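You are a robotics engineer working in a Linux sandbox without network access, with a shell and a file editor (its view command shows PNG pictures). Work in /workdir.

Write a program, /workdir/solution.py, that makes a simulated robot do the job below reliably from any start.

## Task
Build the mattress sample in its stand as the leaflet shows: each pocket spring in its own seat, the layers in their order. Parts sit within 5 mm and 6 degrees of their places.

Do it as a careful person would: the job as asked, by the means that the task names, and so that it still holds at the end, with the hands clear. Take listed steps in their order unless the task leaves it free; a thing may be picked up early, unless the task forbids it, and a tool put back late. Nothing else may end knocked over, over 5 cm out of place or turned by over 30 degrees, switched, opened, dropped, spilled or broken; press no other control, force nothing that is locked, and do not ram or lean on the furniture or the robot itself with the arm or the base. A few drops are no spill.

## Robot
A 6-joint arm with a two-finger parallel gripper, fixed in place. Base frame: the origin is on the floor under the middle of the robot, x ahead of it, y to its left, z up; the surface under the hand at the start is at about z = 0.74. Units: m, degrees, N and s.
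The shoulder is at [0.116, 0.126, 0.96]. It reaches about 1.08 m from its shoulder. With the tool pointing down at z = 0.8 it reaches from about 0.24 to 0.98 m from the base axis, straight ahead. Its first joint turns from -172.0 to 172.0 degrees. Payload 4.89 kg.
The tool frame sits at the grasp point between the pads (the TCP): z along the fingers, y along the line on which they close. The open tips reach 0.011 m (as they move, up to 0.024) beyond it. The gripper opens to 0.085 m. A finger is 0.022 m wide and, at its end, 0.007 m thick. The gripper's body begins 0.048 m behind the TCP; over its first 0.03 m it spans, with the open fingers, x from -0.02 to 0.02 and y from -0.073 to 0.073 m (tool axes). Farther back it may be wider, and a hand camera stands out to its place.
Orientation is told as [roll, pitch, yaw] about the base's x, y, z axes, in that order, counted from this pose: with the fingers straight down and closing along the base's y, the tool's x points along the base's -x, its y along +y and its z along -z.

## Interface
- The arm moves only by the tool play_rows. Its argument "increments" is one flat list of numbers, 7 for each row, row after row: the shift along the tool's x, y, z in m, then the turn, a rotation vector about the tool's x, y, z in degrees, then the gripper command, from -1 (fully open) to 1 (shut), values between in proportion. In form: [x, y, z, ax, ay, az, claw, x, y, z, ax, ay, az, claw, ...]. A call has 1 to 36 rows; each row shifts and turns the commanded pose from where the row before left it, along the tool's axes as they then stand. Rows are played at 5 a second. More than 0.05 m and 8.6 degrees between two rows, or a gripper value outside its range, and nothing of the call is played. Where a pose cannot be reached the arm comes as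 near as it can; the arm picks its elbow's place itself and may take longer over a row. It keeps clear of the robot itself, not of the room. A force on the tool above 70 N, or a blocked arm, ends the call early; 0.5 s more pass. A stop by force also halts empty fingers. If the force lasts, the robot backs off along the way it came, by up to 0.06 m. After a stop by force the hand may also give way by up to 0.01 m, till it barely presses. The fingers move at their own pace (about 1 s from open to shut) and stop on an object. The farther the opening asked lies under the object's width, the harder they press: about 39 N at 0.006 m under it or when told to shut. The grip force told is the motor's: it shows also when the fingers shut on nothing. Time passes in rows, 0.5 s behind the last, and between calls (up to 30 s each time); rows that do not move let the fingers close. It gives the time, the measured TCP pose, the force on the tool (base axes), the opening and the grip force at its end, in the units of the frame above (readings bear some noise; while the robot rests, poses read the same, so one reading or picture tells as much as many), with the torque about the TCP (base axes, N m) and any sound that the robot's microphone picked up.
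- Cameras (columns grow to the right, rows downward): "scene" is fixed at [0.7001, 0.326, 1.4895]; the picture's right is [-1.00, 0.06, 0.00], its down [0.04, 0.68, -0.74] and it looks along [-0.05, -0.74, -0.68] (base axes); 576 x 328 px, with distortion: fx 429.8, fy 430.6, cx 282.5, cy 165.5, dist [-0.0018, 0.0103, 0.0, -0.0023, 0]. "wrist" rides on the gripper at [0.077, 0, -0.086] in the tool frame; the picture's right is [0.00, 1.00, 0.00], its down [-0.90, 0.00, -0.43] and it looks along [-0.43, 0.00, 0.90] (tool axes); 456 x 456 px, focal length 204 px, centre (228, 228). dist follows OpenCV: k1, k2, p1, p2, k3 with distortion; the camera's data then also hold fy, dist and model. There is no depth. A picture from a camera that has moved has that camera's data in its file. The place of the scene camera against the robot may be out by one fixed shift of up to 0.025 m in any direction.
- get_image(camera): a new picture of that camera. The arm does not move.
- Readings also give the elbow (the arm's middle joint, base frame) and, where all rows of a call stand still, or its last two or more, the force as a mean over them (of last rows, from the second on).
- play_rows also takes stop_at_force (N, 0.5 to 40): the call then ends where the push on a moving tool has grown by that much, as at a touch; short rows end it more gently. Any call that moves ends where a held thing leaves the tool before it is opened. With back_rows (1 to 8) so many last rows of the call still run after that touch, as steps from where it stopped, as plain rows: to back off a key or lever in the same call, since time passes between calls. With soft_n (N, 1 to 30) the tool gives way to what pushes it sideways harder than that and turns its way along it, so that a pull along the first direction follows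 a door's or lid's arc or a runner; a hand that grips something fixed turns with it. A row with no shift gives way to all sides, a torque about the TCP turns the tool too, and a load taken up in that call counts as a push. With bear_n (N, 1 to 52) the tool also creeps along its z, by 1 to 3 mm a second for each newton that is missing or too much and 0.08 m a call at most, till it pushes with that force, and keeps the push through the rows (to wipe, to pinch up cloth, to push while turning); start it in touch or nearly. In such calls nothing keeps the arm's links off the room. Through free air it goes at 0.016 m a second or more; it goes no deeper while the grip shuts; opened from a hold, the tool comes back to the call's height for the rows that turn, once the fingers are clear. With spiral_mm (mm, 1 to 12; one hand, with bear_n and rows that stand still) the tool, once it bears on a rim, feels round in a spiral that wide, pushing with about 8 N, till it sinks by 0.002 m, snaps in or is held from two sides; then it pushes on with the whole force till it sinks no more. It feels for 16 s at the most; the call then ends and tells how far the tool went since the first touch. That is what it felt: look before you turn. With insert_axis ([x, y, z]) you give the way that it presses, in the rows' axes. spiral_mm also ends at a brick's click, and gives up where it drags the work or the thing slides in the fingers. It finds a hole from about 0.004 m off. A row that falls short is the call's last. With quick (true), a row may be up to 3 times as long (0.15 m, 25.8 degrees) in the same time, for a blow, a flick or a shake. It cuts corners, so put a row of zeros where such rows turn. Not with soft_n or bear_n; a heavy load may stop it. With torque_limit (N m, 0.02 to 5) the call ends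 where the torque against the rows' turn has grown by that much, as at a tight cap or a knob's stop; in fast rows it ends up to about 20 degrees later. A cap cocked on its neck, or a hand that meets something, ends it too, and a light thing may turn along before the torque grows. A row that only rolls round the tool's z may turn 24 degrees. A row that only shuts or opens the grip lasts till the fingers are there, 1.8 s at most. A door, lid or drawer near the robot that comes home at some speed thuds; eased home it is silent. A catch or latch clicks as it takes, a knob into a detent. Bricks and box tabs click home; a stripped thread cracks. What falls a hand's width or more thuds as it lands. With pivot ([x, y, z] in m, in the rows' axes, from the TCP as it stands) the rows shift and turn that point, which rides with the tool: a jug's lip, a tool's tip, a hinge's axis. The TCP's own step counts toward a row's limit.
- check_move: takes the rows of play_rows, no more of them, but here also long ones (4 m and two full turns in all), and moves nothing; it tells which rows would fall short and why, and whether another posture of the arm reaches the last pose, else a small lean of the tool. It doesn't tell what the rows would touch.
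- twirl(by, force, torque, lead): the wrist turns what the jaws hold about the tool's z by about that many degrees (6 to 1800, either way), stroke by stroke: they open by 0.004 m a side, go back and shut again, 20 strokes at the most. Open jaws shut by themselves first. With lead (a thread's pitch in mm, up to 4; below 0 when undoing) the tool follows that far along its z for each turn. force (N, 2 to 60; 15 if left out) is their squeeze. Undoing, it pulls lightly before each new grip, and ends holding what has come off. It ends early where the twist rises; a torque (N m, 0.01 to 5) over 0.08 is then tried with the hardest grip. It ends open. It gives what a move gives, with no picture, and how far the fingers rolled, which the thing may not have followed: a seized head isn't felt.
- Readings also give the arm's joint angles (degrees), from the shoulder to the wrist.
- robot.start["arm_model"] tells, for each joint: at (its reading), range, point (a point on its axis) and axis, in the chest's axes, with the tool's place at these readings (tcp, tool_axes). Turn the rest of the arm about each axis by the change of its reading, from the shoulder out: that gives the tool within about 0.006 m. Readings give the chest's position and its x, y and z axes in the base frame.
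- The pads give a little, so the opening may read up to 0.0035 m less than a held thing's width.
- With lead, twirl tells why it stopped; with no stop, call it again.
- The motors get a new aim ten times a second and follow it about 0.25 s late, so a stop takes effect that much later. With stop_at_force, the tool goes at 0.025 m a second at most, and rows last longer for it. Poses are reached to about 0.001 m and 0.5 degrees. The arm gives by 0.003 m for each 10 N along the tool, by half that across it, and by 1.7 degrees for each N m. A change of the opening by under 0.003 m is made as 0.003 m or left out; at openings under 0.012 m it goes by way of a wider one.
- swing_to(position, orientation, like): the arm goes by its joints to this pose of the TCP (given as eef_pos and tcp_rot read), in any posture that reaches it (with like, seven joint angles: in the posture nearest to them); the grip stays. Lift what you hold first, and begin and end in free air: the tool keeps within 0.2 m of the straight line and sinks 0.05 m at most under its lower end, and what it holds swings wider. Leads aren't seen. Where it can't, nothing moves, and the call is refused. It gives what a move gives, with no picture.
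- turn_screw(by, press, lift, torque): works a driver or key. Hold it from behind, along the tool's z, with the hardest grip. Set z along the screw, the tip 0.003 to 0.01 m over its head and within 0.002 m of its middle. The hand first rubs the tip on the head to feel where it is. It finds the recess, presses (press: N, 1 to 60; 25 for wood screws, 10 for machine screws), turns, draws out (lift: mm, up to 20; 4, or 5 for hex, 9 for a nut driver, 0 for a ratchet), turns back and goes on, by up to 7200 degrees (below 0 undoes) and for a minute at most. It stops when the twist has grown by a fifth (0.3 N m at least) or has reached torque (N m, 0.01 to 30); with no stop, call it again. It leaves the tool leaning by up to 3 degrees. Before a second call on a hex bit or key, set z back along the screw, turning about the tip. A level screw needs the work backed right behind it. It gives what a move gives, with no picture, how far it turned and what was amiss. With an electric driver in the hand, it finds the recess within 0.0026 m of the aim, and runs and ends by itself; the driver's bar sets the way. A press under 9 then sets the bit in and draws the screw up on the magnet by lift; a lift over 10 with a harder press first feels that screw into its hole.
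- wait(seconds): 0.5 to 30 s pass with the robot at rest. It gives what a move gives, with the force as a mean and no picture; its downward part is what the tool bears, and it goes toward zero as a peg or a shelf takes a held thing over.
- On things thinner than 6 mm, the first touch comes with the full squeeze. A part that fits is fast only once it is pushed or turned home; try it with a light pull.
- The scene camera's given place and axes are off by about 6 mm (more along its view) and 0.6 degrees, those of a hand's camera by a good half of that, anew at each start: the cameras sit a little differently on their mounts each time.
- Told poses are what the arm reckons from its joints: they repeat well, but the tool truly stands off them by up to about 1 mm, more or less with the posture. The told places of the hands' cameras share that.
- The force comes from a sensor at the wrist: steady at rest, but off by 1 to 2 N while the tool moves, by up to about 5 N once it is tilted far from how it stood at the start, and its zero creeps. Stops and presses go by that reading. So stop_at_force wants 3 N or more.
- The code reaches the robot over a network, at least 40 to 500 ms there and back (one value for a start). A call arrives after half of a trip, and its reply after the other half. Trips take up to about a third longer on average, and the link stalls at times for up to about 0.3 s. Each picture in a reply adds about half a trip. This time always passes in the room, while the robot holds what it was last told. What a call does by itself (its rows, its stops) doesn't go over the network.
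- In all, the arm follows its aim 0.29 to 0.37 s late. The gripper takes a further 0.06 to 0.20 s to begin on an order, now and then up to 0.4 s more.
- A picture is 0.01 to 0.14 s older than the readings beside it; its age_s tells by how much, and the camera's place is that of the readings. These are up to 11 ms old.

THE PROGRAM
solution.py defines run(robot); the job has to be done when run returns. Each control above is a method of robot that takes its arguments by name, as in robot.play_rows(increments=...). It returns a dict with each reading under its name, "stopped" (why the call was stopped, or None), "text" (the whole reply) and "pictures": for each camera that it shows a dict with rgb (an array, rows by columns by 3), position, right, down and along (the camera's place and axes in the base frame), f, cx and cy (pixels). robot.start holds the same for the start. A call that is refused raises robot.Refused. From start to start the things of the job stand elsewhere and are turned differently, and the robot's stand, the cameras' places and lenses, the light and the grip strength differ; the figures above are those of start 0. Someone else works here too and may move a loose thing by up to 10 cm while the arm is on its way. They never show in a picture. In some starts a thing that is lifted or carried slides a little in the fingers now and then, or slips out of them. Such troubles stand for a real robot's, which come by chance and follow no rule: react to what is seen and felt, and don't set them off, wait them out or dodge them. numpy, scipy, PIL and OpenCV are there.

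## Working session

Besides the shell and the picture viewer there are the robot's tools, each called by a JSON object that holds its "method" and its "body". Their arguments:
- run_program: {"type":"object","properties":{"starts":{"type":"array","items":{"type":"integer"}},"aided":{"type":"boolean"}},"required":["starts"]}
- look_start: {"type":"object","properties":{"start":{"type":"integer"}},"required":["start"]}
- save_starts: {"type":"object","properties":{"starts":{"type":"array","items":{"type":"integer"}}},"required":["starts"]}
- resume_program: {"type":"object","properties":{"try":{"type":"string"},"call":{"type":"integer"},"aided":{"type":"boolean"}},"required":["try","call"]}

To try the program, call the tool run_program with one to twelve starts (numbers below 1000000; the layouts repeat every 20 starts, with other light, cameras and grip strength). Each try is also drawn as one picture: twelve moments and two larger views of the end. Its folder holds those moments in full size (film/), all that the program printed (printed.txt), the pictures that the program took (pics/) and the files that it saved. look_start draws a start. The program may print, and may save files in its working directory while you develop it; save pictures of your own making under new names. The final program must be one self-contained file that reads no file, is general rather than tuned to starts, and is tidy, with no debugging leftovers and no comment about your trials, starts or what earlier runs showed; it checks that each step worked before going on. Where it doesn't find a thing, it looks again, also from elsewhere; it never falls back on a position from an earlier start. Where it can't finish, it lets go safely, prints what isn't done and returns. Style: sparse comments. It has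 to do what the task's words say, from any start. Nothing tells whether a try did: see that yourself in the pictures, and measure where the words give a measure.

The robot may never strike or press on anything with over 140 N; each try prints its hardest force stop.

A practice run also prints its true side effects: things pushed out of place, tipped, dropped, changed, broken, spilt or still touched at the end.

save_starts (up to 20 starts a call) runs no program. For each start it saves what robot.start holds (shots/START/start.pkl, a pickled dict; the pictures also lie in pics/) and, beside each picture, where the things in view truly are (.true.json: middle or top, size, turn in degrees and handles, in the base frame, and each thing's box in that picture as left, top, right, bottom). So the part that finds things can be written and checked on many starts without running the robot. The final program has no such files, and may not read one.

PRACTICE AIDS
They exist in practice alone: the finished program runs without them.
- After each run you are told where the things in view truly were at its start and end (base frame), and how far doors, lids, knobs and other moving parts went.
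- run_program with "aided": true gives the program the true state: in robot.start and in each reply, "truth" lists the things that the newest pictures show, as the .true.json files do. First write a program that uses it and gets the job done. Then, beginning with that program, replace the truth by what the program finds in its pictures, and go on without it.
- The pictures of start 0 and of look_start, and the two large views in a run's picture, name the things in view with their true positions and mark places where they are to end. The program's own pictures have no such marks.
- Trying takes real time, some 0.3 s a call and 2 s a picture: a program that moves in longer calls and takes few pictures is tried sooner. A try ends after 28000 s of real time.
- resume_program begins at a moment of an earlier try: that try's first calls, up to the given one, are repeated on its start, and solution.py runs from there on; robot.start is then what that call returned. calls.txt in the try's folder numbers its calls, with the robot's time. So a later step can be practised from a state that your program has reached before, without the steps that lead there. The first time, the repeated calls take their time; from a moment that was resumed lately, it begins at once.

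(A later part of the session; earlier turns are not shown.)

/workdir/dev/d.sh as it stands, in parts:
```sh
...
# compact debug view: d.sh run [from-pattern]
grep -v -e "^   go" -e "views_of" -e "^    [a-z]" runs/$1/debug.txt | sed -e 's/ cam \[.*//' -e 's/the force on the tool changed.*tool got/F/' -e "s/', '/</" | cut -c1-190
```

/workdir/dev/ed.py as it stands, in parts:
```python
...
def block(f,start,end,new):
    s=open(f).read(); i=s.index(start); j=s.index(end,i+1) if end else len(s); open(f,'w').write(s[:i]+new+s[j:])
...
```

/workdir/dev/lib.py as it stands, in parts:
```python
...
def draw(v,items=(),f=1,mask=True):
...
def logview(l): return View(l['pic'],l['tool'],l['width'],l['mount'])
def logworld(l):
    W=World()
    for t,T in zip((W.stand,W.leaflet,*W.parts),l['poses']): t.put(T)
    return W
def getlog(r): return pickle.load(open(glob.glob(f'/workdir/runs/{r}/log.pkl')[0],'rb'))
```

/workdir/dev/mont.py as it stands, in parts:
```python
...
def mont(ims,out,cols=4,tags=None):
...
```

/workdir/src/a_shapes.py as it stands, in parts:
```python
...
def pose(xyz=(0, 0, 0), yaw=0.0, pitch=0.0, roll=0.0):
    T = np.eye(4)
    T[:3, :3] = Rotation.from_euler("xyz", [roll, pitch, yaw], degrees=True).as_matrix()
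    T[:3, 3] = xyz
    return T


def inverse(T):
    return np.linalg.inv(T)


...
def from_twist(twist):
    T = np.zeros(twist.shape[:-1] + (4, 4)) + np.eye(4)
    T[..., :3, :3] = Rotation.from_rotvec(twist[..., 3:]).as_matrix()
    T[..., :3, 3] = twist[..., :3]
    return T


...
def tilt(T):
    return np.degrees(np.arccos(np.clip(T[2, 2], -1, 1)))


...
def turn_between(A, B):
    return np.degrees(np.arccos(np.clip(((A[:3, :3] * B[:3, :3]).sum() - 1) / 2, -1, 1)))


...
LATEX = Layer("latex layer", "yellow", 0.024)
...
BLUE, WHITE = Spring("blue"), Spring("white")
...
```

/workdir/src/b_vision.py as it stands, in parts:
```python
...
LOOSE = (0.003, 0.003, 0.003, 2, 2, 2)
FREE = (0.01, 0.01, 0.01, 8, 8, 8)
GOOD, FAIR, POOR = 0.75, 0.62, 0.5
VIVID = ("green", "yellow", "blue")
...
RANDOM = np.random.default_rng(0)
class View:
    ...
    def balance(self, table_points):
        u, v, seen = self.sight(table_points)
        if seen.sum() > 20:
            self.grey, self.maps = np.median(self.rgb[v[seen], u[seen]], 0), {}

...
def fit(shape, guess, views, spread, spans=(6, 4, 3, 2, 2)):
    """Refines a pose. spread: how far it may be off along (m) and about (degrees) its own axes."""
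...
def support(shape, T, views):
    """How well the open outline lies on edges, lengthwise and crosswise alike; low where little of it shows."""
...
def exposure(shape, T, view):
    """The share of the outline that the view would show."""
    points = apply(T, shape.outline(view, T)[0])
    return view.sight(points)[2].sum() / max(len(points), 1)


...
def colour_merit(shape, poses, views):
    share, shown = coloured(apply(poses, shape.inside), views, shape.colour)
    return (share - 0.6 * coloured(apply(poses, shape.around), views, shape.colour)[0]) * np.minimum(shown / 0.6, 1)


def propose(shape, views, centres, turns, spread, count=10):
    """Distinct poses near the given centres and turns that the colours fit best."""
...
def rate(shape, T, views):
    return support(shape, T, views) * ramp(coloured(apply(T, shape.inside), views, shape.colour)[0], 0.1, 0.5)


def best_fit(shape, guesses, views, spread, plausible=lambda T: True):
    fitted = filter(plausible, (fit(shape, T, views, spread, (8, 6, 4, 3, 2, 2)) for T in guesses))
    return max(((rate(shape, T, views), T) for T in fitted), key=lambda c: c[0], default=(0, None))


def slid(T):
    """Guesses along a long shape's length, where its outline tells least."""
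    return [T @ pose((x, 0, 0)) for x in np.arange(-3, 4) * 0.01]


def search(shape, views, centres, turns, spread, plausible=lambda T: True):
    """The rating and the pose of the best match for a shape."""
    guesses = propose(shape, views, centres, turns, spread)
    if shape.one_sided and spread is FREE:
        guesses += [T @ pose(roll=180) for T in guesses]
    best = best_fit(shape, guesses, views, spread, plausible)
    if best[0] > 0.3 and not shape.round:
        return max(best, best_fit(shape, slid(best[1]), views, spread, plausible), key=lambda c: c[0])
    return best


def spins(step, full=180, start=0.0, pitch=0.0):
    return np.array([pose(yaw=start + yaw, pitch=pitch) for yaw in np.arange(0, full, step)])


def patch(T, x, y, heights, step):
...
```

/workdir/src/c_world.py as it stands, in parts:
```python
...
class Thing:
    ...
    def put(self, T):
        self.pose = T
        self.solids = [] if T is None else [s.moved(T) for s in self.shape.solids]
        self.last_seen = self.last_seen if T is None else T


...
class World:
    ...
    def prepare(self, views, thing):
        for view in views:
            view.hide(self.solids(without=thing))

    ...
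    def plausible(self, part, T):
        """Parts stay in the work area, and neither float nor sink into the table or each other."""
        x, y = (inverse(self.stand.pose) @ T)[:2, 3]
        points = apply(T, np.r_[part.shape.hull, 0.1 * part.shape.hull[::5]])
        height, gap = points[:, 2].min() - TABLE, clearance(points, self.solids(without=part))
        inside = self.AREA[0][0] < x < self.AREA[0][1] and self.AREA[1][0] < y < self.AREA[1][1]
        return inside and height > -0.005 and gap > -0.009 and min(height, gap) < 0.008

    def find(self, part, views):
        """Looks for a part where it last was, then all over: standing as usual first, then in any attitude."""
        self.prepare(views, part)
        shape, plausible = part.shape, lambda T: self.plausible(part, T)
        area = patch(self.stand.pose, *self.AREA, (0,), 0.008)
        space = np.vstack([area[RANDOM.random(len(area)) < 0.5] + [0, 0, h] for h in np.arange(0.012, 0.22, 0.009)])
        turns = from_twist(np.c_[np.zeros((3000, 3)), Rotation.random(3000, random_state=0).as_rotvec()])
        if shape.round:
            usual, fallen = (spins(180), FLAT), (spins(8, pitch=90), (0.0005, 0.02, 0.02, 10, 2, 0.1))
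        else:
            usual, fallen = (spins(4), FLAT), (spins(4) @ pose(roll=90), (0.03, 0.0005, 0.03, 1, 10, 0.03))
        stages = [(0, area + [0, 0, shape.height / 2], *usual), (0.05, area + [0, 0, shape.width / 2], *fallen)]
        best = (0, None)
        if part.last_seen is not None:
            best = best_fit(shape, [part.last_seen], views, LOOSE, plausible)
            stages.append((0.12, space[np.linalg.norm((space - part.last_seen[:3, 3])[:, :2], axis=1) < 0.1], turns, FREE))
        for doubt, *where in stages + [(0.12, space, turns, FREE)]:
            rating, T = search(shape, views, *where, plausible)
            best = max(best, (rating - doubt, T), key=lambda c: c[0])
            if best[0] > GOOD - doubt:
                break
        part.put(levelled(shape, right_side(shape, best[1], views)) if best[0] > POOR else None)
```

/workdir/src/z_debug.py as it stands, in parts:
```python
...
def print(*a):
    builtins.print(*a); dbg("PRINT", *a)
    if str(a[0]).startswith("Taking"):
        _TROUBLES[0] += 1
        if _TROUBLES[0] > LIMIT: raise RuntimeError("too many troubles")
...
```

{"method": "run_program", "body": {"starts": [1,2,3,4,9,11], "aided": true}}

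```text
start 1: the program ran to its end; ended at 436 s after 226 calls; force stops 0; side effects: none; picture: runs/022_start1/film.png
truly, at the start (base frame, m): base foam middle [0.551, 0.531, 0.752], turned 46.0 degrees; pocket spring middle [0.71, 0.224, 0.79], turned 116.0 degrees; pocket spring middle [0.797, 0.24, 0.79], turned 85.0 degrees; pocket spring middle [0.762, 0.13, 0.79], turned 92.0 degrees; pocket spring middle [0.705, 0.051, 0.79], turned 176.0 degrees; felt pad middle [0.659, -0.246, 0.748], turned -134.0 degrees; latex layer middle [0.583, 0.372, 0.752], turned 0.0 degrees; quilted top middle [0.61, -0.066, 0.753], turned 5.0 degrees
truly, at the end (base frame, m): base foam middle [0.571, 0.149, 0.774], turned 90.0 degrees; pocket spring middle [0.572, 0.231, 0.83], turned 130.0 degrees; pocket spring middle [0.571, 0.122, 0.83], turned 85.0 degrees; pocket spring middle [0.57, 0.176, 0.83], turned 92.0 degrees; pocket spring middle [0.571, 0.067, 0.83], turned 176.0 degrees; felt pad middle [0.571, 0.151, 0.888], turned -90.0 degrees; latex layer middle [0.571, 0.15, 0.908], turned -90.0 degrees; quilted top middle [0.571, 0.15, 0.933], turned 90.0 degrees; sample stand middle [0.57, 0.15, 0.831], turned -90.0 degrees; leaflet middle [0.955, 0.113, 0.873], turned -95.0 degrees
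Taking stock again: the white spring slipped out of the fingers.
The sample is built.

start 2: the program ran to its end; ended at 499 s after 243 calls; force stops 0; side effects: none; picture: runs/022_start2/film.png
truly, at the start (base frame, m): base foam middle [0.778, -0.239, 0.752], turned -49.0 degrees; pocket spring middle [0.638, -0.5, 0.79], turned 91.0 degrees; pocket spring middle [0.72, -0.459, 0.79], turned -167.0 degrees; pocket spring middle [0.569, -0.659, 0.79], turned -118.0 degrees; pocket spring middle [0.672, -0.603, 0.79], turned -73.0 degrees; felt pad middle [0.235, -0.653, 0.748], turned -59.0 degrees; latex layer middle [0.74, -0.35, 0.752], turned -41.0 degrees; quilted top middle [0.349, -0.603, 0.753], turned -47.0 degrees; sample stand middle [0.509, -0.438, 0.831], turned -135.0 degrees
truly, at the end (base frame, m): base foam middle [0.509, -0.439, 0.774], turned -135.0 degrees; pocket spring middle [0.566, -0.381, 0.83], turned 91.0 degrees; pocket spring middle [0.529, -0.42, 0.83], turned -167.0 degrees; pocket spring middle [0.489, -0.458, 0.83], turned 121.0 degrees; pocket spring middle [0.451, -0.497, 0.83], turned -118.0 degrees; felt pad middle [0.509, -0.439, 0.888], turned 45.0 degrees; latex layer middle [0.51, -0.438, 0.908], turned -135.0 degrees; quilted top middle [0.509, -0.438, 0.933], turned 45.0 degrees; sample stand middle [0.509, -0.438, 0.831], turned -135.0 degrees
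Taking stock again: the blue spring slipped out of the fingers.
The sample is built.

start 3: the program ran to its end; ended at 692 s after 324 calls; force stops 0; side effects: none; picture: runs/022_start3/film.png
truly, at the start (base frame, m): base foam middle [0.77, -0.167, 0.752], turned 95.0 degrees; pocket spring middle [0.638, -0.398, 0.79], turned -40.0 degrees; pocket spring middle [0.741, -0.461, 0.79], turned -170.0 degrees; pocket spring middle [0.549, -0.635, 0.79], turned -129.0 degrees; pocket spring middle [0.556, -0.527, 0.79], turned 78.0 degrees; felt pad middle [0.211, -0.654, 0.748], turned 97.0 degrees; latex layer middle [0.625, -0.242, 0.752], turned -46.0 degrees; quilted top middle [0.361, -0.573, 0.753], turned -44.0 degrees; sample stand middle [0.474, -0.403, 0.831], turned -135.0 degrees
truly, at the end (base frame, m): base foam middle [0.474, -0.403, 0.774], turned 45.0 degrees; pocket spring middle [0.532, -0.346, 0.83], turned -8.0 degrees; pocket spring middle [0.456, -0.423, 0.83], turned 175.0 degrees; pocket spring middle [0.494, -0.384, 0.83], turned 15.0 degrees; pocket spring middle [0.416, -0.46, 0.83], turned 63.0 degrees; felt pad middle [0.474, -0.403, 0.888], turned 45.0 degrees; latex layer middle [0.473, -0.404, 0.908], turned -135.0 degrees; quilted top middle [0.474, -0.403, 0.933], turned 45.0 degrees; sample stand middle [0.474, -0.403, 0.831], turned -135.0 degrees
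Taking stock again: the white spring slipped out of the fingers.
Taking stock again: the blue spring is not where it was seen.
Taking stock again: the blue spring slipped out of the fingers.
Taking stock again: the felt pad slipped out of the fingers.
The sample is built.

start 4: the program ran to its end; ended at 640 s after 279 calls; force stops 0; side effects: none; picture: runs/022_start4/film.png
truly, at the start (base frame, m): base foam middle [0.627, 0.483, 0.752], turned -151.0 degrees; pocket spring middle [0.715, 0.126, 0.79], turned -9.0 degrees; pocket spring middle [0.731, 0.219, 0.79], turned 7.0 degrees; pocket spring middle [0.772, 0.019, 0.79], turned -81.0 degrees; pocket spring middle [0.69, 0.043, 0.79], turned -35.0 degrees; felt pad middle [0.672, -0.23, 0.748], turned 163.0 degrees; latex layer middle [0.621, 0.31, 0.752], turned 0.0 degrees; quilted top middle [0.663, -0.104, 0.753], turned -1.0 degrees; sample stand middle [0.57, 0.1, 0.831], turned -90.0 degrees
truly, at the end (base frame, m): base foam middle [0.57, 0.1, 0.774], turned 90.0 degrees; pocket spring middle [0.569, 0.182, 0.83], turned 6.0 degrees; pocket spring middle [0.57, 0.128, 0.83], turned -75.0 degrees; pocket spring middle [0.57, 0.073, 0.83], turned -110.0 degrees; pocket spring middle [0.57, 0.017, 0.83], turned -49.0 degrees; felt pad middle [0.57, 0.101, 0.888], turned -90.0 degrees; latex layer middle [0.57, 0.1, 0.908], turned -90.0 degrees; quilted top middle [0.57, 0.099, 0.933], turned 90.0 degrees; sample stand middle [0.57, 0.1, 0.831], turned -90.0 degrees
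Taking stock again: the blue spring is not where it was seen.
Taking stock again: the blue spring slipped out of the fingers.
Taking stock again: the latex layer slipped out of the fingers.
The sample is built.

start 9: the program ran to its end; ended at 1371 s after 534 calls; force stops 0; side effects: none; picture: runs/022_start9/film.png
truly, at the start (base frame, m): base foam middle [0.4, -0.654, 0.752], turned -84.0 degrees; pocket spring middle [0.064, -0.811, 0.79], turned 102.0 degrees; pocket spring middle [0.196, -0.684, 0.79], turned -18.0 degrees; pocket spring middle [0.07, -0.695, 0.79], turned 15.0 degrees; pocket spring middle [-0.02, -0.744, 0.79], turned -18.0 degrees; felt pad middle [-0.23, -0.475, 0.748], turned 92.0 degrees; latex layer middle [0.306, -0.587, 0.752], turned -90.0 degrees; quilted top middle [-0.134, -0.594, 0.753], turned -89.0 degrees; sample stand middle [0.1, -0.57, 0.831], turned 180.0 degrees
truly, at the end (base frame, m): base foam middle [0.1, -0.57, 0.774], turned 180.0 degrees; pocket spring middle [0.183, -0.569, 0.83], turned 132.0 degrees; pocket spring middle [0.126, -0.569, 0.83], turned -46.0 degrees; pocket spring middle [0.075, -0.569, 0.83], turned 15.0 degrees; pocket spring middle [0.019, -0.568, 0.83], turned 29.0 degrees; felt pad middle [0.101, -0.57, 0.888], turned 0.0 degrees; latex layer middle [0.1, -0.571, 0.924], turned -180.0 degrees; quilted top middle [-0.134, -0.594, 0.753], turned -89.0 degrees; sample stand middle [0.1, -0.57, 0.831], turned 180.0 degrees
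Taking stock again: the base foam slipped out of the fingers.
Taking stock again: the white spring slipped out of the fingers.
Taking stock again: the blue spring is not where it was seen.
The blue spring stopped off its place; lifting it again.
Taking stock again: the white spring slipped out of the fingers.
Taking stock again: the latex layer slipped out of the fingers.
Taking stock again: no part of the next step can be taken.
Taking stock again: the stand is not where it was seen.
Taking stock again: the stand is not where it was seen.
Taking stock again: the stand is not where it was seen.
Taking stock again: the stand is not where it was seen.
Taking stock again: the stand is not where it was seen.
tion.py", line 1551, in print
    if _TROUBLES[0] > LIMIT: raise RuntimeError("too many troubles")
                             ^^^^^^^^^^^^^^^^^^^^^^^^^^^^^^^^^^^^^^^
RuntimeError: too many troubles

start 11: the program ran to its end; ended at 856 s after 394 calls; force stops 0; side effects: none; picture: runs/022_start11/film.png
truly, at the start (base frame, m): base foam middle [0.525, 0.39, 0.752], turned -1.0 degrees; pocket spring middle [0.793, -0.069, 0.79], turned -166.0 degrees; pocket spring middle [0.74, 0.176, 0.79], turned -52.0 degrees; pocket spring middle [0.789, 0.054, 0.79], turned -4.0 degrees; pocket spring middle [0.704, -0.086, 0.79], turned -130.0 degrees; felt pad middle [0.578, -0.346, 0.748], turned 151.0 degrees; latex layer middle [0.65, 0.274, 0.752], turned 5.0 degrees; quilted top middle [0.665, -0.192, 0.753], turned -11.0 degrees; sample stand middle [0.57, 0.05, 0.831], turned -90.0 degrees
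truly, at the end (base frame, m): base foam middle [0.571, 0.051, 0.774], turned -90.0 degrees; pocket spring middle [0.572, 0.079, 0.83], turned -45.0 degrees; pocket spring middle [0.571, 0.024, 0.83], turned -4.0 degrees; pocket spring middle [0.572, 0.134, 0.83], turned 133.0 degrees; felt pad middle [0.57, 0.05, 0.888], turned -90.0 degrees; latex layer middle [0.57, 0.05, 0.908], turned -90.0 degrees; quilted top middle [0.57, 0.05, 0.933], turned 90.0 degrees; sample stand middle [0.57, 0.05, 0.831], turned -90.0 degrees
Taking stock again: the base foam slipped out of the fingers.
Taking stock again: the white spring slipped out of the fingers.
Taking stock again: the white spring is not where it was seen.
Taking stock again: the felt pad slipped out of the fingers.
Taking stock again: the felt pad slipped out of the fingers.
The sample is built.
```

```bash
cd /workdir && for s in 1 2 3 4 9 11; do echo "== $s"; awk '/slipped/{f=1} f&&/find/{print} /SURVEY/{f=0} /INJECT|PUSH|left the tool|None tool|stand False/{print}' runs/022_start$s/debug.txt | sed -e 's/stopped in row//' -e 's/the held.*measured one//'| cut -c1-110; done; python3 - <<'E'
from dev.lib import *
L=getlog('022_start11')
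for l in L[::-1]:
    s=[t['centre'] for t in l['truth'] if 'pocket' in t['name']]
    if len(s)==4: print(l['tag'],s);break
E
```

```text
== 1
INJECT drop white spring [-80.6, 84.4, 211.1] yaw -179.6 tilt 0.1
   find white spring 5 [-80.2, 85.2, 49.1] yaw -94.5 tilt 0.1 0.93 err [-0.2, -0.1, 0.1] tilt 0
== 2
INJECT drop blue spring [27.9, 64.8, 212.7] yaw -179.6 tilt 0.1
   find blue spring 5 [27.3, 152.7, 24.6] yaw -92.3 tilt 89.2 0.90 err [0.9, -0.7, -1.9] tilt 90
MOVE blue spring None tool in part [-10.4, 0.0, -36.0] lean 32 
== 3
INJECT drop white spring [-81.3, 90.9, 212.9] yaw -179.8 tilt 0.2
   find white spring 5 [-59.4, 117.1, 50.9] yaw -19.0 tilt 0.0 0.93 err [0.8, -0.5, -0.3] tilt 0
INJECT drop blue spring [-26.5, 7.0, 213.0] yaw -0.3 tilt 0.1
   find blue spring 5 [-26.5, -71.5, 42.7] yaw 87.7 tilt 56.8 0.96 err [0.2, -0.4, -2.6] tilt 122
MOVE blue spring None tool in part [-0.0, -0.0, 0.0] lean 3 
   stop 239  4:  [0.2068, -0.6297, 0.7896] [0.1, -0.4, 0.5] 0.0307 0.2 
   find felt pad 5 [364.4, -8.7, 7.0] yaw 52.5 tilt 1.6 0.94 err [1.4, -0.7, -2.3] tilt 0
== 4
INJECT drop blue spring [-26.5, 91.1, 211.6] yaw -0.2 tilt 0.1
   find blue spring 5 [-23.1, 116.8, 49.7] yaw 78.4 tilt 0.1 0.96 err [0.8, 0.2, -0.3] tilt 0
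INJECT drop latex layer [0.2, 77.9, 215.8] yaw -179.9 tilt 0.3
   find latex layer 5 [63.9, 137.1, 24.9] yaw 176.7 tilt 6.1 0.89 err [0.8, 0.5, -1.1] tilt 174
== 9
INJECT drop base foam [0.1, -90.3, 216.2] yaw -179.8 tilt 0.4
   find base foam 5 [-1.4, -133.4, 12.0] yaw -1.1 tilt 0.1 0.92 err [-0.4, 1.2, -0.6] tilt 0
   stop 84  10:  [0.0077, -0.6998, 0.96] [0.2, 0.1, -0.2] 0.0324 0.1 
   find white spring 5 [119.9, 176.9, 50.0] yaw -65.4 tilt 0.1 0.93 err [0.2, -0.6, -0.4] tilt 0
INJECT drop white spring [81.3, 25.2, 212.4] yaw -0.2 tilt 0.4
   find white spring 5 [86.3, 98.7, 31.6] yaw -93.8 tilt 75.1 0.97 err [-0.4, 0.3, -2.0] tilt 105
MOVE white spring None tool in part [0.0, -0.0, -30.0] lean 45 
MOVE felt pad None tool in part [-60.0, 0.0, 17.7] lean 45 
INJECT drop latex layer [-0.6, 26.5, 216.3] yaw -180.0 tilt 0.2
   find latex layer 5 None False 
   find felt pad 5 None False 
   find white spring 5 None False 
   find blue spring 5 None False 
   find blue spring 5 None False 
   find white spring 5 None False 
   find base foam 5 None False 
   find base foam 6 None False 
   find felt pad 6 [-1.1, 0.5, 146.1] yaw -0.2 tilt 0.7 0.52 err [0.1, 1.2, -2.5] tilt 0
   find latex layer 6 None False 
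   find blue spring 6 [-26.5, -1.7, 90.2] yaw 169.4 tilt 0.4 0.97 err [-0.4, 0.0, -0.4] tilt 0
   find blue spring 6 [24.3, -2.0, 90.1] yaw 55.9 tilt 0.4 0.76 err [-0.5, -0.4, -0.6] tilt 0
   find white spring 6 None False 
   find white spring 6 None False 
   find felt pad 6 None False 
   find blue spring 6 None False 
   find blue spring 6 None False 
   find base foam 6 None False 
   find felt pad 6 [4.2, -20.2, 151.2] yaw 0.1 tilt 87.7 0.63 err [5.4, -19.5, 2.6] tilt 0
   find latex layer 6 None False 
   find blue spring 6 None False 
   find blue spring 6 None False 
   find white spring 6 None False 
   find white spring 6 None False 
   find felt pad 6 [2.3, -19.0, 151.6] yaw 0.1 tilt 90.0 0.47 err [3.4, -18.3, 3.0] tilt 0
   find base foam 6 None False 
   find latex layer 6 None False 
   find blue spring 6 None False 
   find blue spring 6 None False 
   find white spring 6 None False 
   find white spring 6 None False 
   find felt pad 6 [-2.1, -19.5, 149.2] yaw -0.1 tilt 89.4 0.53 err [-0.9, -18.9, 0.5] tilt 0
   find base foam 6 None False 
   find latex layer 6 None False 
   find blue spring 6 None False 
   find blue spring 6 None False 
   find white spring 6 None False 
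   find white spring 6 None False 
   find felt pad 6 [-4.1, -19.8, 148.6] yaw -0.2 tilt 89.3 0.52 err [-3.0, -19.2, -0.1] tilt 0
   find base foam 6 None False 
   find latex layer 6 None False 
   find blue spring 6 None False 
   find blue spring 6 None False 
   find white spring 6 None False 
   find white spring 6 None False 
   find felt pad 6 None False 
   find base foam 6 [145.5, -306.4, 98.6] yaw 138.5 tilt 91.1 0.63 err [145.7, -305.8, 63.9] tilt 0
   find felt pad 6 None False 
   find latex layer 6 None False 
   find blue spring 6 None False 
   find blue spring 6 None False 
   find white spring 6 None False 
   find white spring 6 None False 
   find felt pad 6 None False 
   find latex layer 6 None False 
   find blue spring 6 None False 
   find blue spring 6 None False 
   find white spring 6 None False 
   find white spring 6 None False 
   find base foam 11 None False 
   find felt pad 11 None False 
   find latex layer 11 None False 
   find blue spring 11 None False 
   find blue spring 11 None False 
   find white spring 11 None False 
   find white spring 11 None False 
   stand False [99.8, -570.6] 179.92 0.77 exp 0.59
   stand False [100.0, -570.5] 179.90 0.75 exp 0.59
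   stand False [100.1, -570.5] 179.96 0.76 exp 0.59
   stand False [100.0, -570.2] 179.95 0.75 exp 0.59
   stand False [100.1, -570.3] 179.93 0.74 exp 0.60
== 11
INJECT drop base foam [0.3, -78.2, 214.6] yaw -0.1 tilt 0.2
   find base foam 5 [3.3, -144.2, 11.1] yaw 175.2 tilt 0.0 0.89 err [-0.0, -0.2, -0.0] tilt 0
INJECT drop white spring [-82.2, 19.4, 210.8] yaw 180.0 tilt 0.1
   find white spring 5 [-87.1, -63.1, 47.2] yaw 93.0 tilt 52.6 0.96 err [-0.7, 0.9, 1.1] tilt 128
MOVE white spring None tool in part [0.0, 0.0, 0.0] lean 7 
   stop 243  36:  [0.4414, 0.0251, 0.9727] [0.0, 0.0, -0.2] 0.032 0.0 
   find felt pad 5 [-8.5, -129.4, 6.8] yaw -178.9 tilt 0.0 0.94 err [-0.9, 0.5, -0.3] tilt 0
INJECT drop felt pad [-0.1, -44.7, 211.1] yaw 0.2 tilt 0.2
   find felt pad 5 [-5.9, -89.6, 7.3] yaw -177.3 tilt 0.0 0.88 err [-0.3, 0.3, 0.3] tilt 180
PUSH felt pad None tool in part [148.0, 0.0, 20.5] lean 0 [107.9, 5.0, 0.1]
MOVE felt pad None tool in part [-80.0, 0.0, 16.9] lean 0 
look<transfer [[0.57, -0.032, 0.83], [0.572, 0.079, 0.83], [0.571, 0.024, 0.83], [0.572, 0.134, 0.83]]
```

View /workdir/runs/022_start9/film.png

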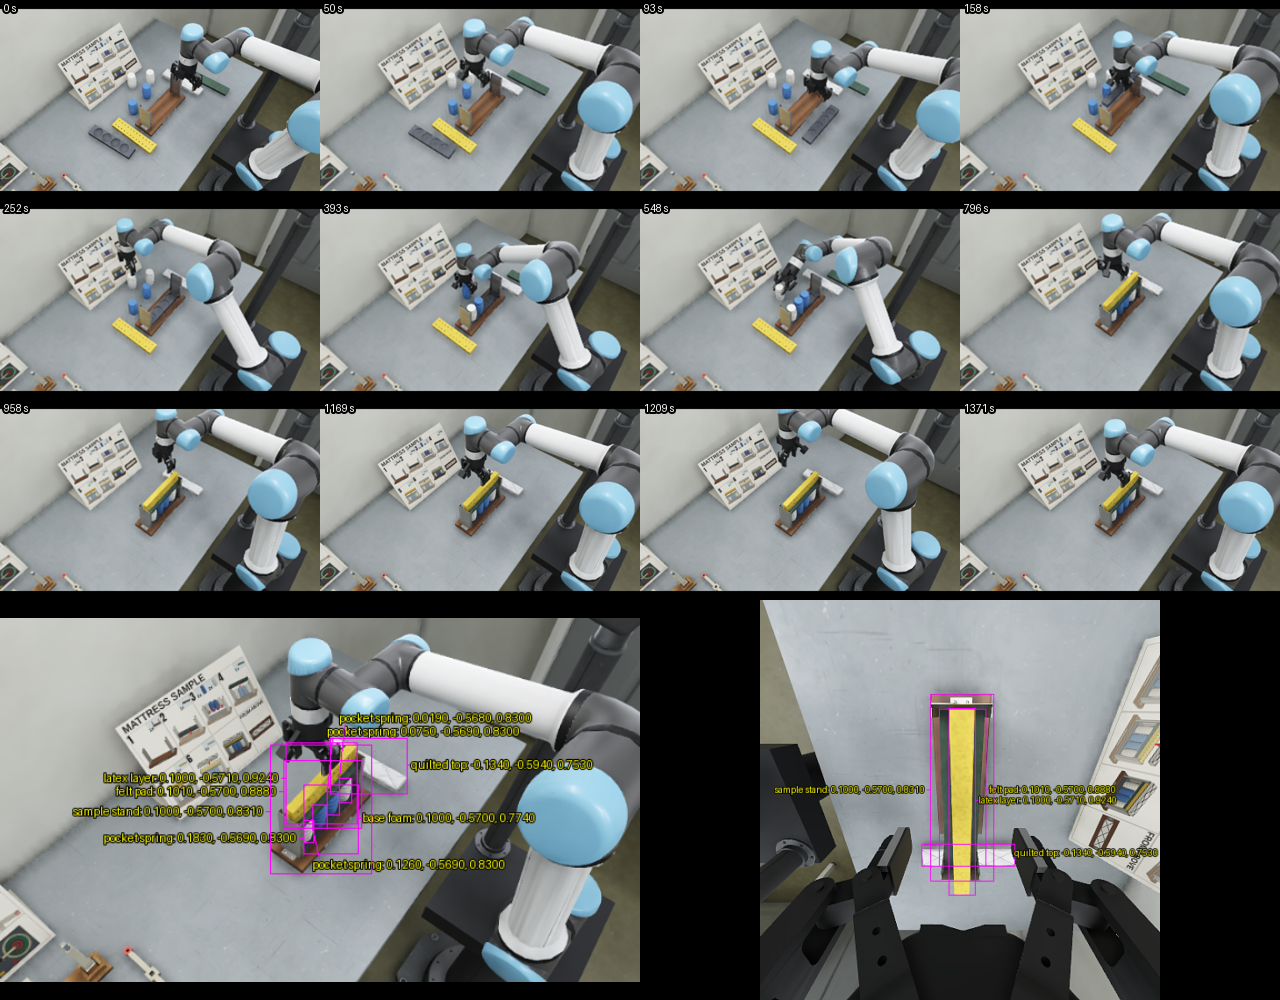

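```bash
cd /workdir && grep -A8 "INJECT drop latex" runs/022_start9/debug.txt | grep pic | cut -c1-40; cat > dev/t_one.py <<'E'
from dev.lib import *
L=getlog('022_start9');i=[k for k,l in enumerate(L) if l['tag'].startswith('views_of') and l['poses'][8] is None and l['poses'][7] is not None and k>20][0]
print(i);W=logworld(L[i]);V=[logview(l) for l in L[i:i+5]]
for v in V: W.balance(v)
p=W.parts[6];W.prepare(V,p)
T=W.stand.pose@pose((0,0.001,.184),roll=90)
for sp in (FREE,LOOSE):
    F=fit(LATEX,T,V,sp,(8,6,4,3,2,2));print((inverse(T)@F)[:3,3]*1000,turn_between(T,F),support(LATEX,F,V),rate(LATEX,F,V),W.plausible(p,F),[round(support(LATEX,F,[v]),2) for v in V],[round(exposure(LATEX,F,v),2) for v in V])
mont([draw(v,[(LATEX,F)]) for v in V[:4]],'pics/w.png',4)
E
python3 -m dev.t_one
```

```text
 pic 80 call 324 t 750.1 ['views_of', 's
 pic 81 call 327 t 755.5 ['views_of', 's
 pic 82 call 330 t 760.0 ['views_of', 's
 pic 83 call 333 t 767.5 ['views_of', 's
 pic 84 call 336 t 776.5 ['views_of', 's
80
[ 0.11 -2.26 -0.34] 1.0073631603451778 0.7451661839684384 0.7451661839684384 True [np.float64(0.25), np.float64(0.92), np.float64(0.49), np.float64(0.68), np.float64(0.71)] [np.float64(0.18), np.float64(0.76), np.float64(0.35), np.float64(1.0), np.float64(1.0)]
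[ 0.1  -2.23 -0.34] 1.0024551652273253 0.7456796191596984 0.7456796191596984 True [np.float64(0.26), np.float64(0.92), np.float64(0.49), np.float64(0.68), np.float64(0.71)] [np.float64(0.18), np.float64(0.76), np.float64(0.35), np.float64(1.0), np.float64(1.0)]
```

View /workdir/pics/w.png

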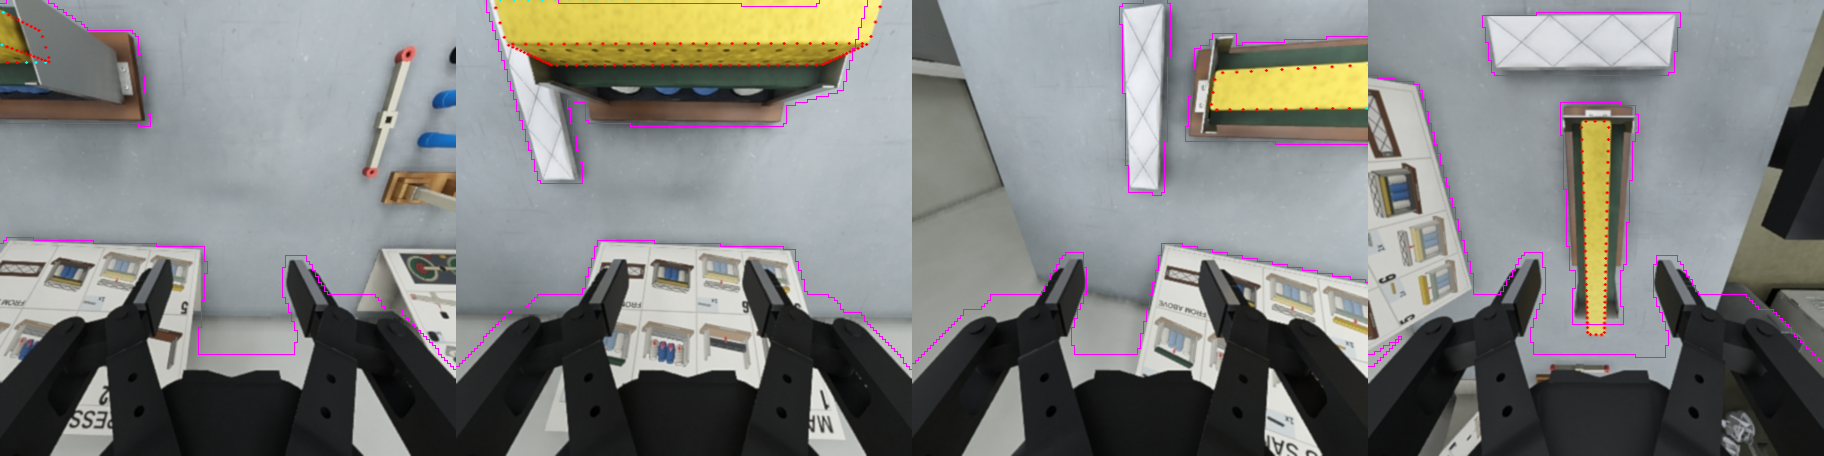

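```bash
cd /workdir && cat > dev/t_odd.py <<'E'
from dev.lib import *
import dev.lib as lib
from multiprocessing import Pool
# finder success on oddly lying parts
def first(r,k,n=0):
    L=getlog(r);return [i for i,l in enumerate(L) if l['tag'].startswith('views_of') and not L[i-1]['tag'].startswith('views_of') and l['poses'][k+2] is None and i>6][n]
CASES=[('022_start9',6),('020_start5',0),('021_start16',5),('021_start5',0),('022_start4',6),('020_start16',6),('022_start3',2),('022_start11',1),('022_start9',4)]
def job(a):
    r,k=a;L=getlog(r)
    if SH[k].round: 
        c=[(i,j) for i,l in enumerate(L) if l['tag'].startswith('views_of') and not L[i-1]['tag'].startswith('views_of') and i>6 for j in range(1,5) if l['poses'][j+2] is None and any('pocket' in t['name'] and t['tilt']>20 for t in L[i+1]['truth']+L[i+3]['truth'])]
        i,k=c[0]
    else: i=first(r,k)
    W=logworld(L[i]);V=[logview(l) for l in L[i:i+5]];p=W.parts[k]
    for v in V: W.balance(v)
    seen=next(l['poses'][k+2] for l in L[i::-1] if l['poses'][k+2] is not None)
    ts=[t for l in L[i:i+5] for t in l['truth'] if t['name']==p.shape.name or p.shape.round and 'pocket' in t['name'] and t['tilt']>20];t=ts[0];out=[];t0=time.time()
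    for seed in range(4):
        p.put(None);p.last_seen=seen;W.find(p,V)
        out.append('LOST' if p.pose is None else f"e{np.linalg.norm(t['centre']-p.pose[:3,3])*1000:.0f}/t{tilt(p.pose):.0f}/r{rate(p.shape,p.pose,V):.2f}")
    return f"{r} {p.shape.name} tilt {t['tilt']}: "+' '.join(out)+f" {(time.time()-t0)/4:.0f}s"
with Pool(2) as P:
    for o in P.imap(job,CASES): print(o,flush=True)
E
OMP_NUM_THREADS=1 python3 -m dev.t_odd
```

```text
022_start9 latex layer tilt 90: LOST LOST LOST LOST 2s
020_start5 base foam tilt 137: LOST e1/t138/r0.78 LOST LOST 3s
021_start16 felt pad tilt 30: e6/t14/r0.71 e6/t14/r0.71 e6/t14/r0.72 e6/t14/r0.71 3s
021_start5 base foam tilt 0: e1/t0/r0.89 e1/t0/r0.89 e1/t0/r0.89 e1/t0/r0.89 3s
022_start4 latex layer tilt 174: e1/t6/r0.89 e1/t6/r0.89 e1/t6/r0.89 e1/t6/r0.89 3s
020_start16 latex layer tilt 90: e20/t2/r0.75 e21/t2/r0.76 e2/t90/r0.91 e2/t90/r0.91 3s
022_start3 blue spring tilt 122: e3/t57/r0.96 e3/t57/r0.96 e3/t57/r0.96 e3/t57/r0.96 2s
022_start11 white spring tilt 128: LOST LOST LOST e442/t55/r0.58 3s
022_start9 white spring tilt 105: e6/t82/r0.80 e4/t79/r0.90 e3/t76/r0.96 e7/t84/r0.77 1s
```

```bash
cd /workdir && python3 - <<'E'
from dev.ed import *
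block(B,"def search(","def spins(",'''def search(shape, views, centres, turns, spread, plausible=lambda T: True):
    """The rating and the pose of the best match for a shape."""
    guesses = propose(shape, views, centres, turns, spread)
    best = best_fit(shape, guesses, views, spread, plausible)
    if best[0] > 0.3 and not shape.round:
        best = max(best, best_fit(shape, slid(best[1]), views, spread, plausible), key=lambda c: c[0])
    shake = (0.008, 0.008, 0.008, 0.15, 0.15, 0) if shape.round else (0.006, 0.008, 0.008, 0.8, 0.03, 0.03)
    for guess in guesses[:5] if spread is FREE else ():
        if best[0] < SURE:
            starts = np.array([guess, guess if best[1] is None else best[1]] * 8) @ from_twist(RANDOM.normal(size=(16, 6)) * shake)
            best = max(best, best_fit(shape, starts, views, spread, plausible), key=lambda c: c[0])
    return best


''')
sub(B,"GOOD, FAIR, POOR = 0.75, 0.62, 0.5","SURE, GOOD, FAIR, POOR = 0.85, 0.75, 0.62, 0.5")
sub(C,"if best[0] > GOOD - doubt:","if best[0] > SURE - 0.04 - doubt:")
E
OMP_NUM_THREADS=1 python3 -m dev.t_odd
```

```text
022_start9 latex layer tilt 90: LOST LOST e3/t89/r0.75 e3/t89/r0.75 5s
020_start5 base foam tilt 137: e1/t138/r0.78 e1/t138/r0.78 e1/t138/r0.78 e1/t138/r0.78 5s
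021_start16 felt pad tilt 30: e2/t30/r0.93 e2/t30/r0.93 e2/t30/r0.93 e2/t30/r0.93 4s
021_start5 base foam tilt 0: e1/t0/r0.89 e1/t0/r0.89 e1/t0/r0.87 e1/t0/r0.89 3s
022_start4 latex layer tilt 174: e1/t6/r0.89 e1/t6/r0.89 e1/t6/r0.89 e1/t6/r0.89 4s
020_start16 latex layer tilt 90: e2/t90/r0.91 e2/t90/r0.91 e2/t90/r0.91 e2/t90/r0.91 4s
022_start3 blue spring tilt 122: e3/t57/r0.96 e3/t57/r0.96 e3/t57/r0.96 e3/t57/r0.96 2s
022_start11 white spring tilt 128: e428/t54/r0.72 e455/t74/r0.73 LOST LOST 6s
022_start9 white spring tilt 105: e2/t75/r0.97 e4/t78/r0.91 e2/t75/r0.97 e3/t77/r0.95 1s
```

```bash
cd /workdir && cat > dev/t_one.py <<'E'
from dev.lib import *
L=getlog('022_start11')
c=[(i,j) for i,l in enumerate(L) if l['tag'].startswith('views_of') and not L[i-1]['tag'].startswith('views_of') and i>6 for j in range(1,5) if l['poses'][j+2] is None]
print(c);i,k=c[0]
W=logworld(L[i]);V=[logview(l) for l in L[i:i+5]]
for v in V: W.balance(v)
p=W.parts[k];seen=next(l['poses'][k+2] for l in L[i::-1] if l['poses'][k+2] is not None);print(inverse(W.stand.pose)@seen)
TT=next(l['poses'][k+2] for l in L[i+5:] if l['poses'][k+2] is not None)
W.prepare(V,p);print(inverse(W.stand.pose)@TT,rate(WHITE,TT,V),W.plausible(p,TT),colour_merit(WHITE,TT[None],V),[round(exposure(WHITE,TT,v),2) for v in V])
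print([t for t in L[i+3]['truth'] if 'pocket' in t['name']])
for s in range(3):
    p.put(None);p.last_seen=seen;W.find(p,V)
    if p.pose is not None: print(inverse(W.stand.pose)@p.pose);F=p.pose
mont([draw(v,[(WHITE,F),(WHITE,TT)]) for v in V[1:5]],'pics/w.png',4)
E
python3 -m dev.t_one | cut -c1-400
```

```text
[(22, 1)]
[[-0.99  0.11 -0.    0.14]
 [-0.11 -0.99  0.    0.13]
 [-0.    0.    1.    0.05]
 [ 0.    0.    0.    1.  ]]
[[-0.03 -1.   -0.04 -0.09]
 [ 0.6  -0.05  0.79 -0.06]
 [-0.8  -0.    0.61  0.05]
 [ 0.    0.    0.    1.  ]] 0.960246556355934 True [0.66] [np.float64(0.06), np.float64(0.5), np.float64(0.0), np.float64(1.0), np.float64(1.0)]
[{'name': 'pocket spring', 'centre': [0.793, -0.069, 0.79], 'size': [0.051, 0.051, 0.1], 'yaw': -166.0, 'tilt': 0, 'foot_top_z': [0.74, 0.84]}, {'name': 'pocket spring', 'centre': [0.74, 0.176, 0.79], 'size': [0.051, 0.051, 0.1], 'yaw': -52.0, 'tilt': 0, 'foot_top_z': [0.74, 0.84]}, {'name': 'pocket spring', 'centre': [0.789, 0.054, 0.79], 'size': [0.051, 0.051, 0.1], 'yaw': -4.0, 'tilt': 0, 'foot
[[-0.2  -0.97 -0.12 -0.08]
 [ 0.83 -0.23  0.51  0.37]
 [-0.53 -0.    0.85  0.21]
 [ 0.    0.    0.    1.  ]]
[[-0.06 -0.23 -0.97 -0.09]
 [ 0.01 -0.97  0.23  0.36]
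 [-1.   -0.    0.06  0.2 ]
 [ 0.    0.    0.    1.  ]]
[[-0.03 -1.   -0.04 -0.09]
 [ 0.61 -0.05  0.79 -0.06]
 [-0.79 -0.    0.61  0.05]
 [ 0.    0.    0.    1.  ]]
```

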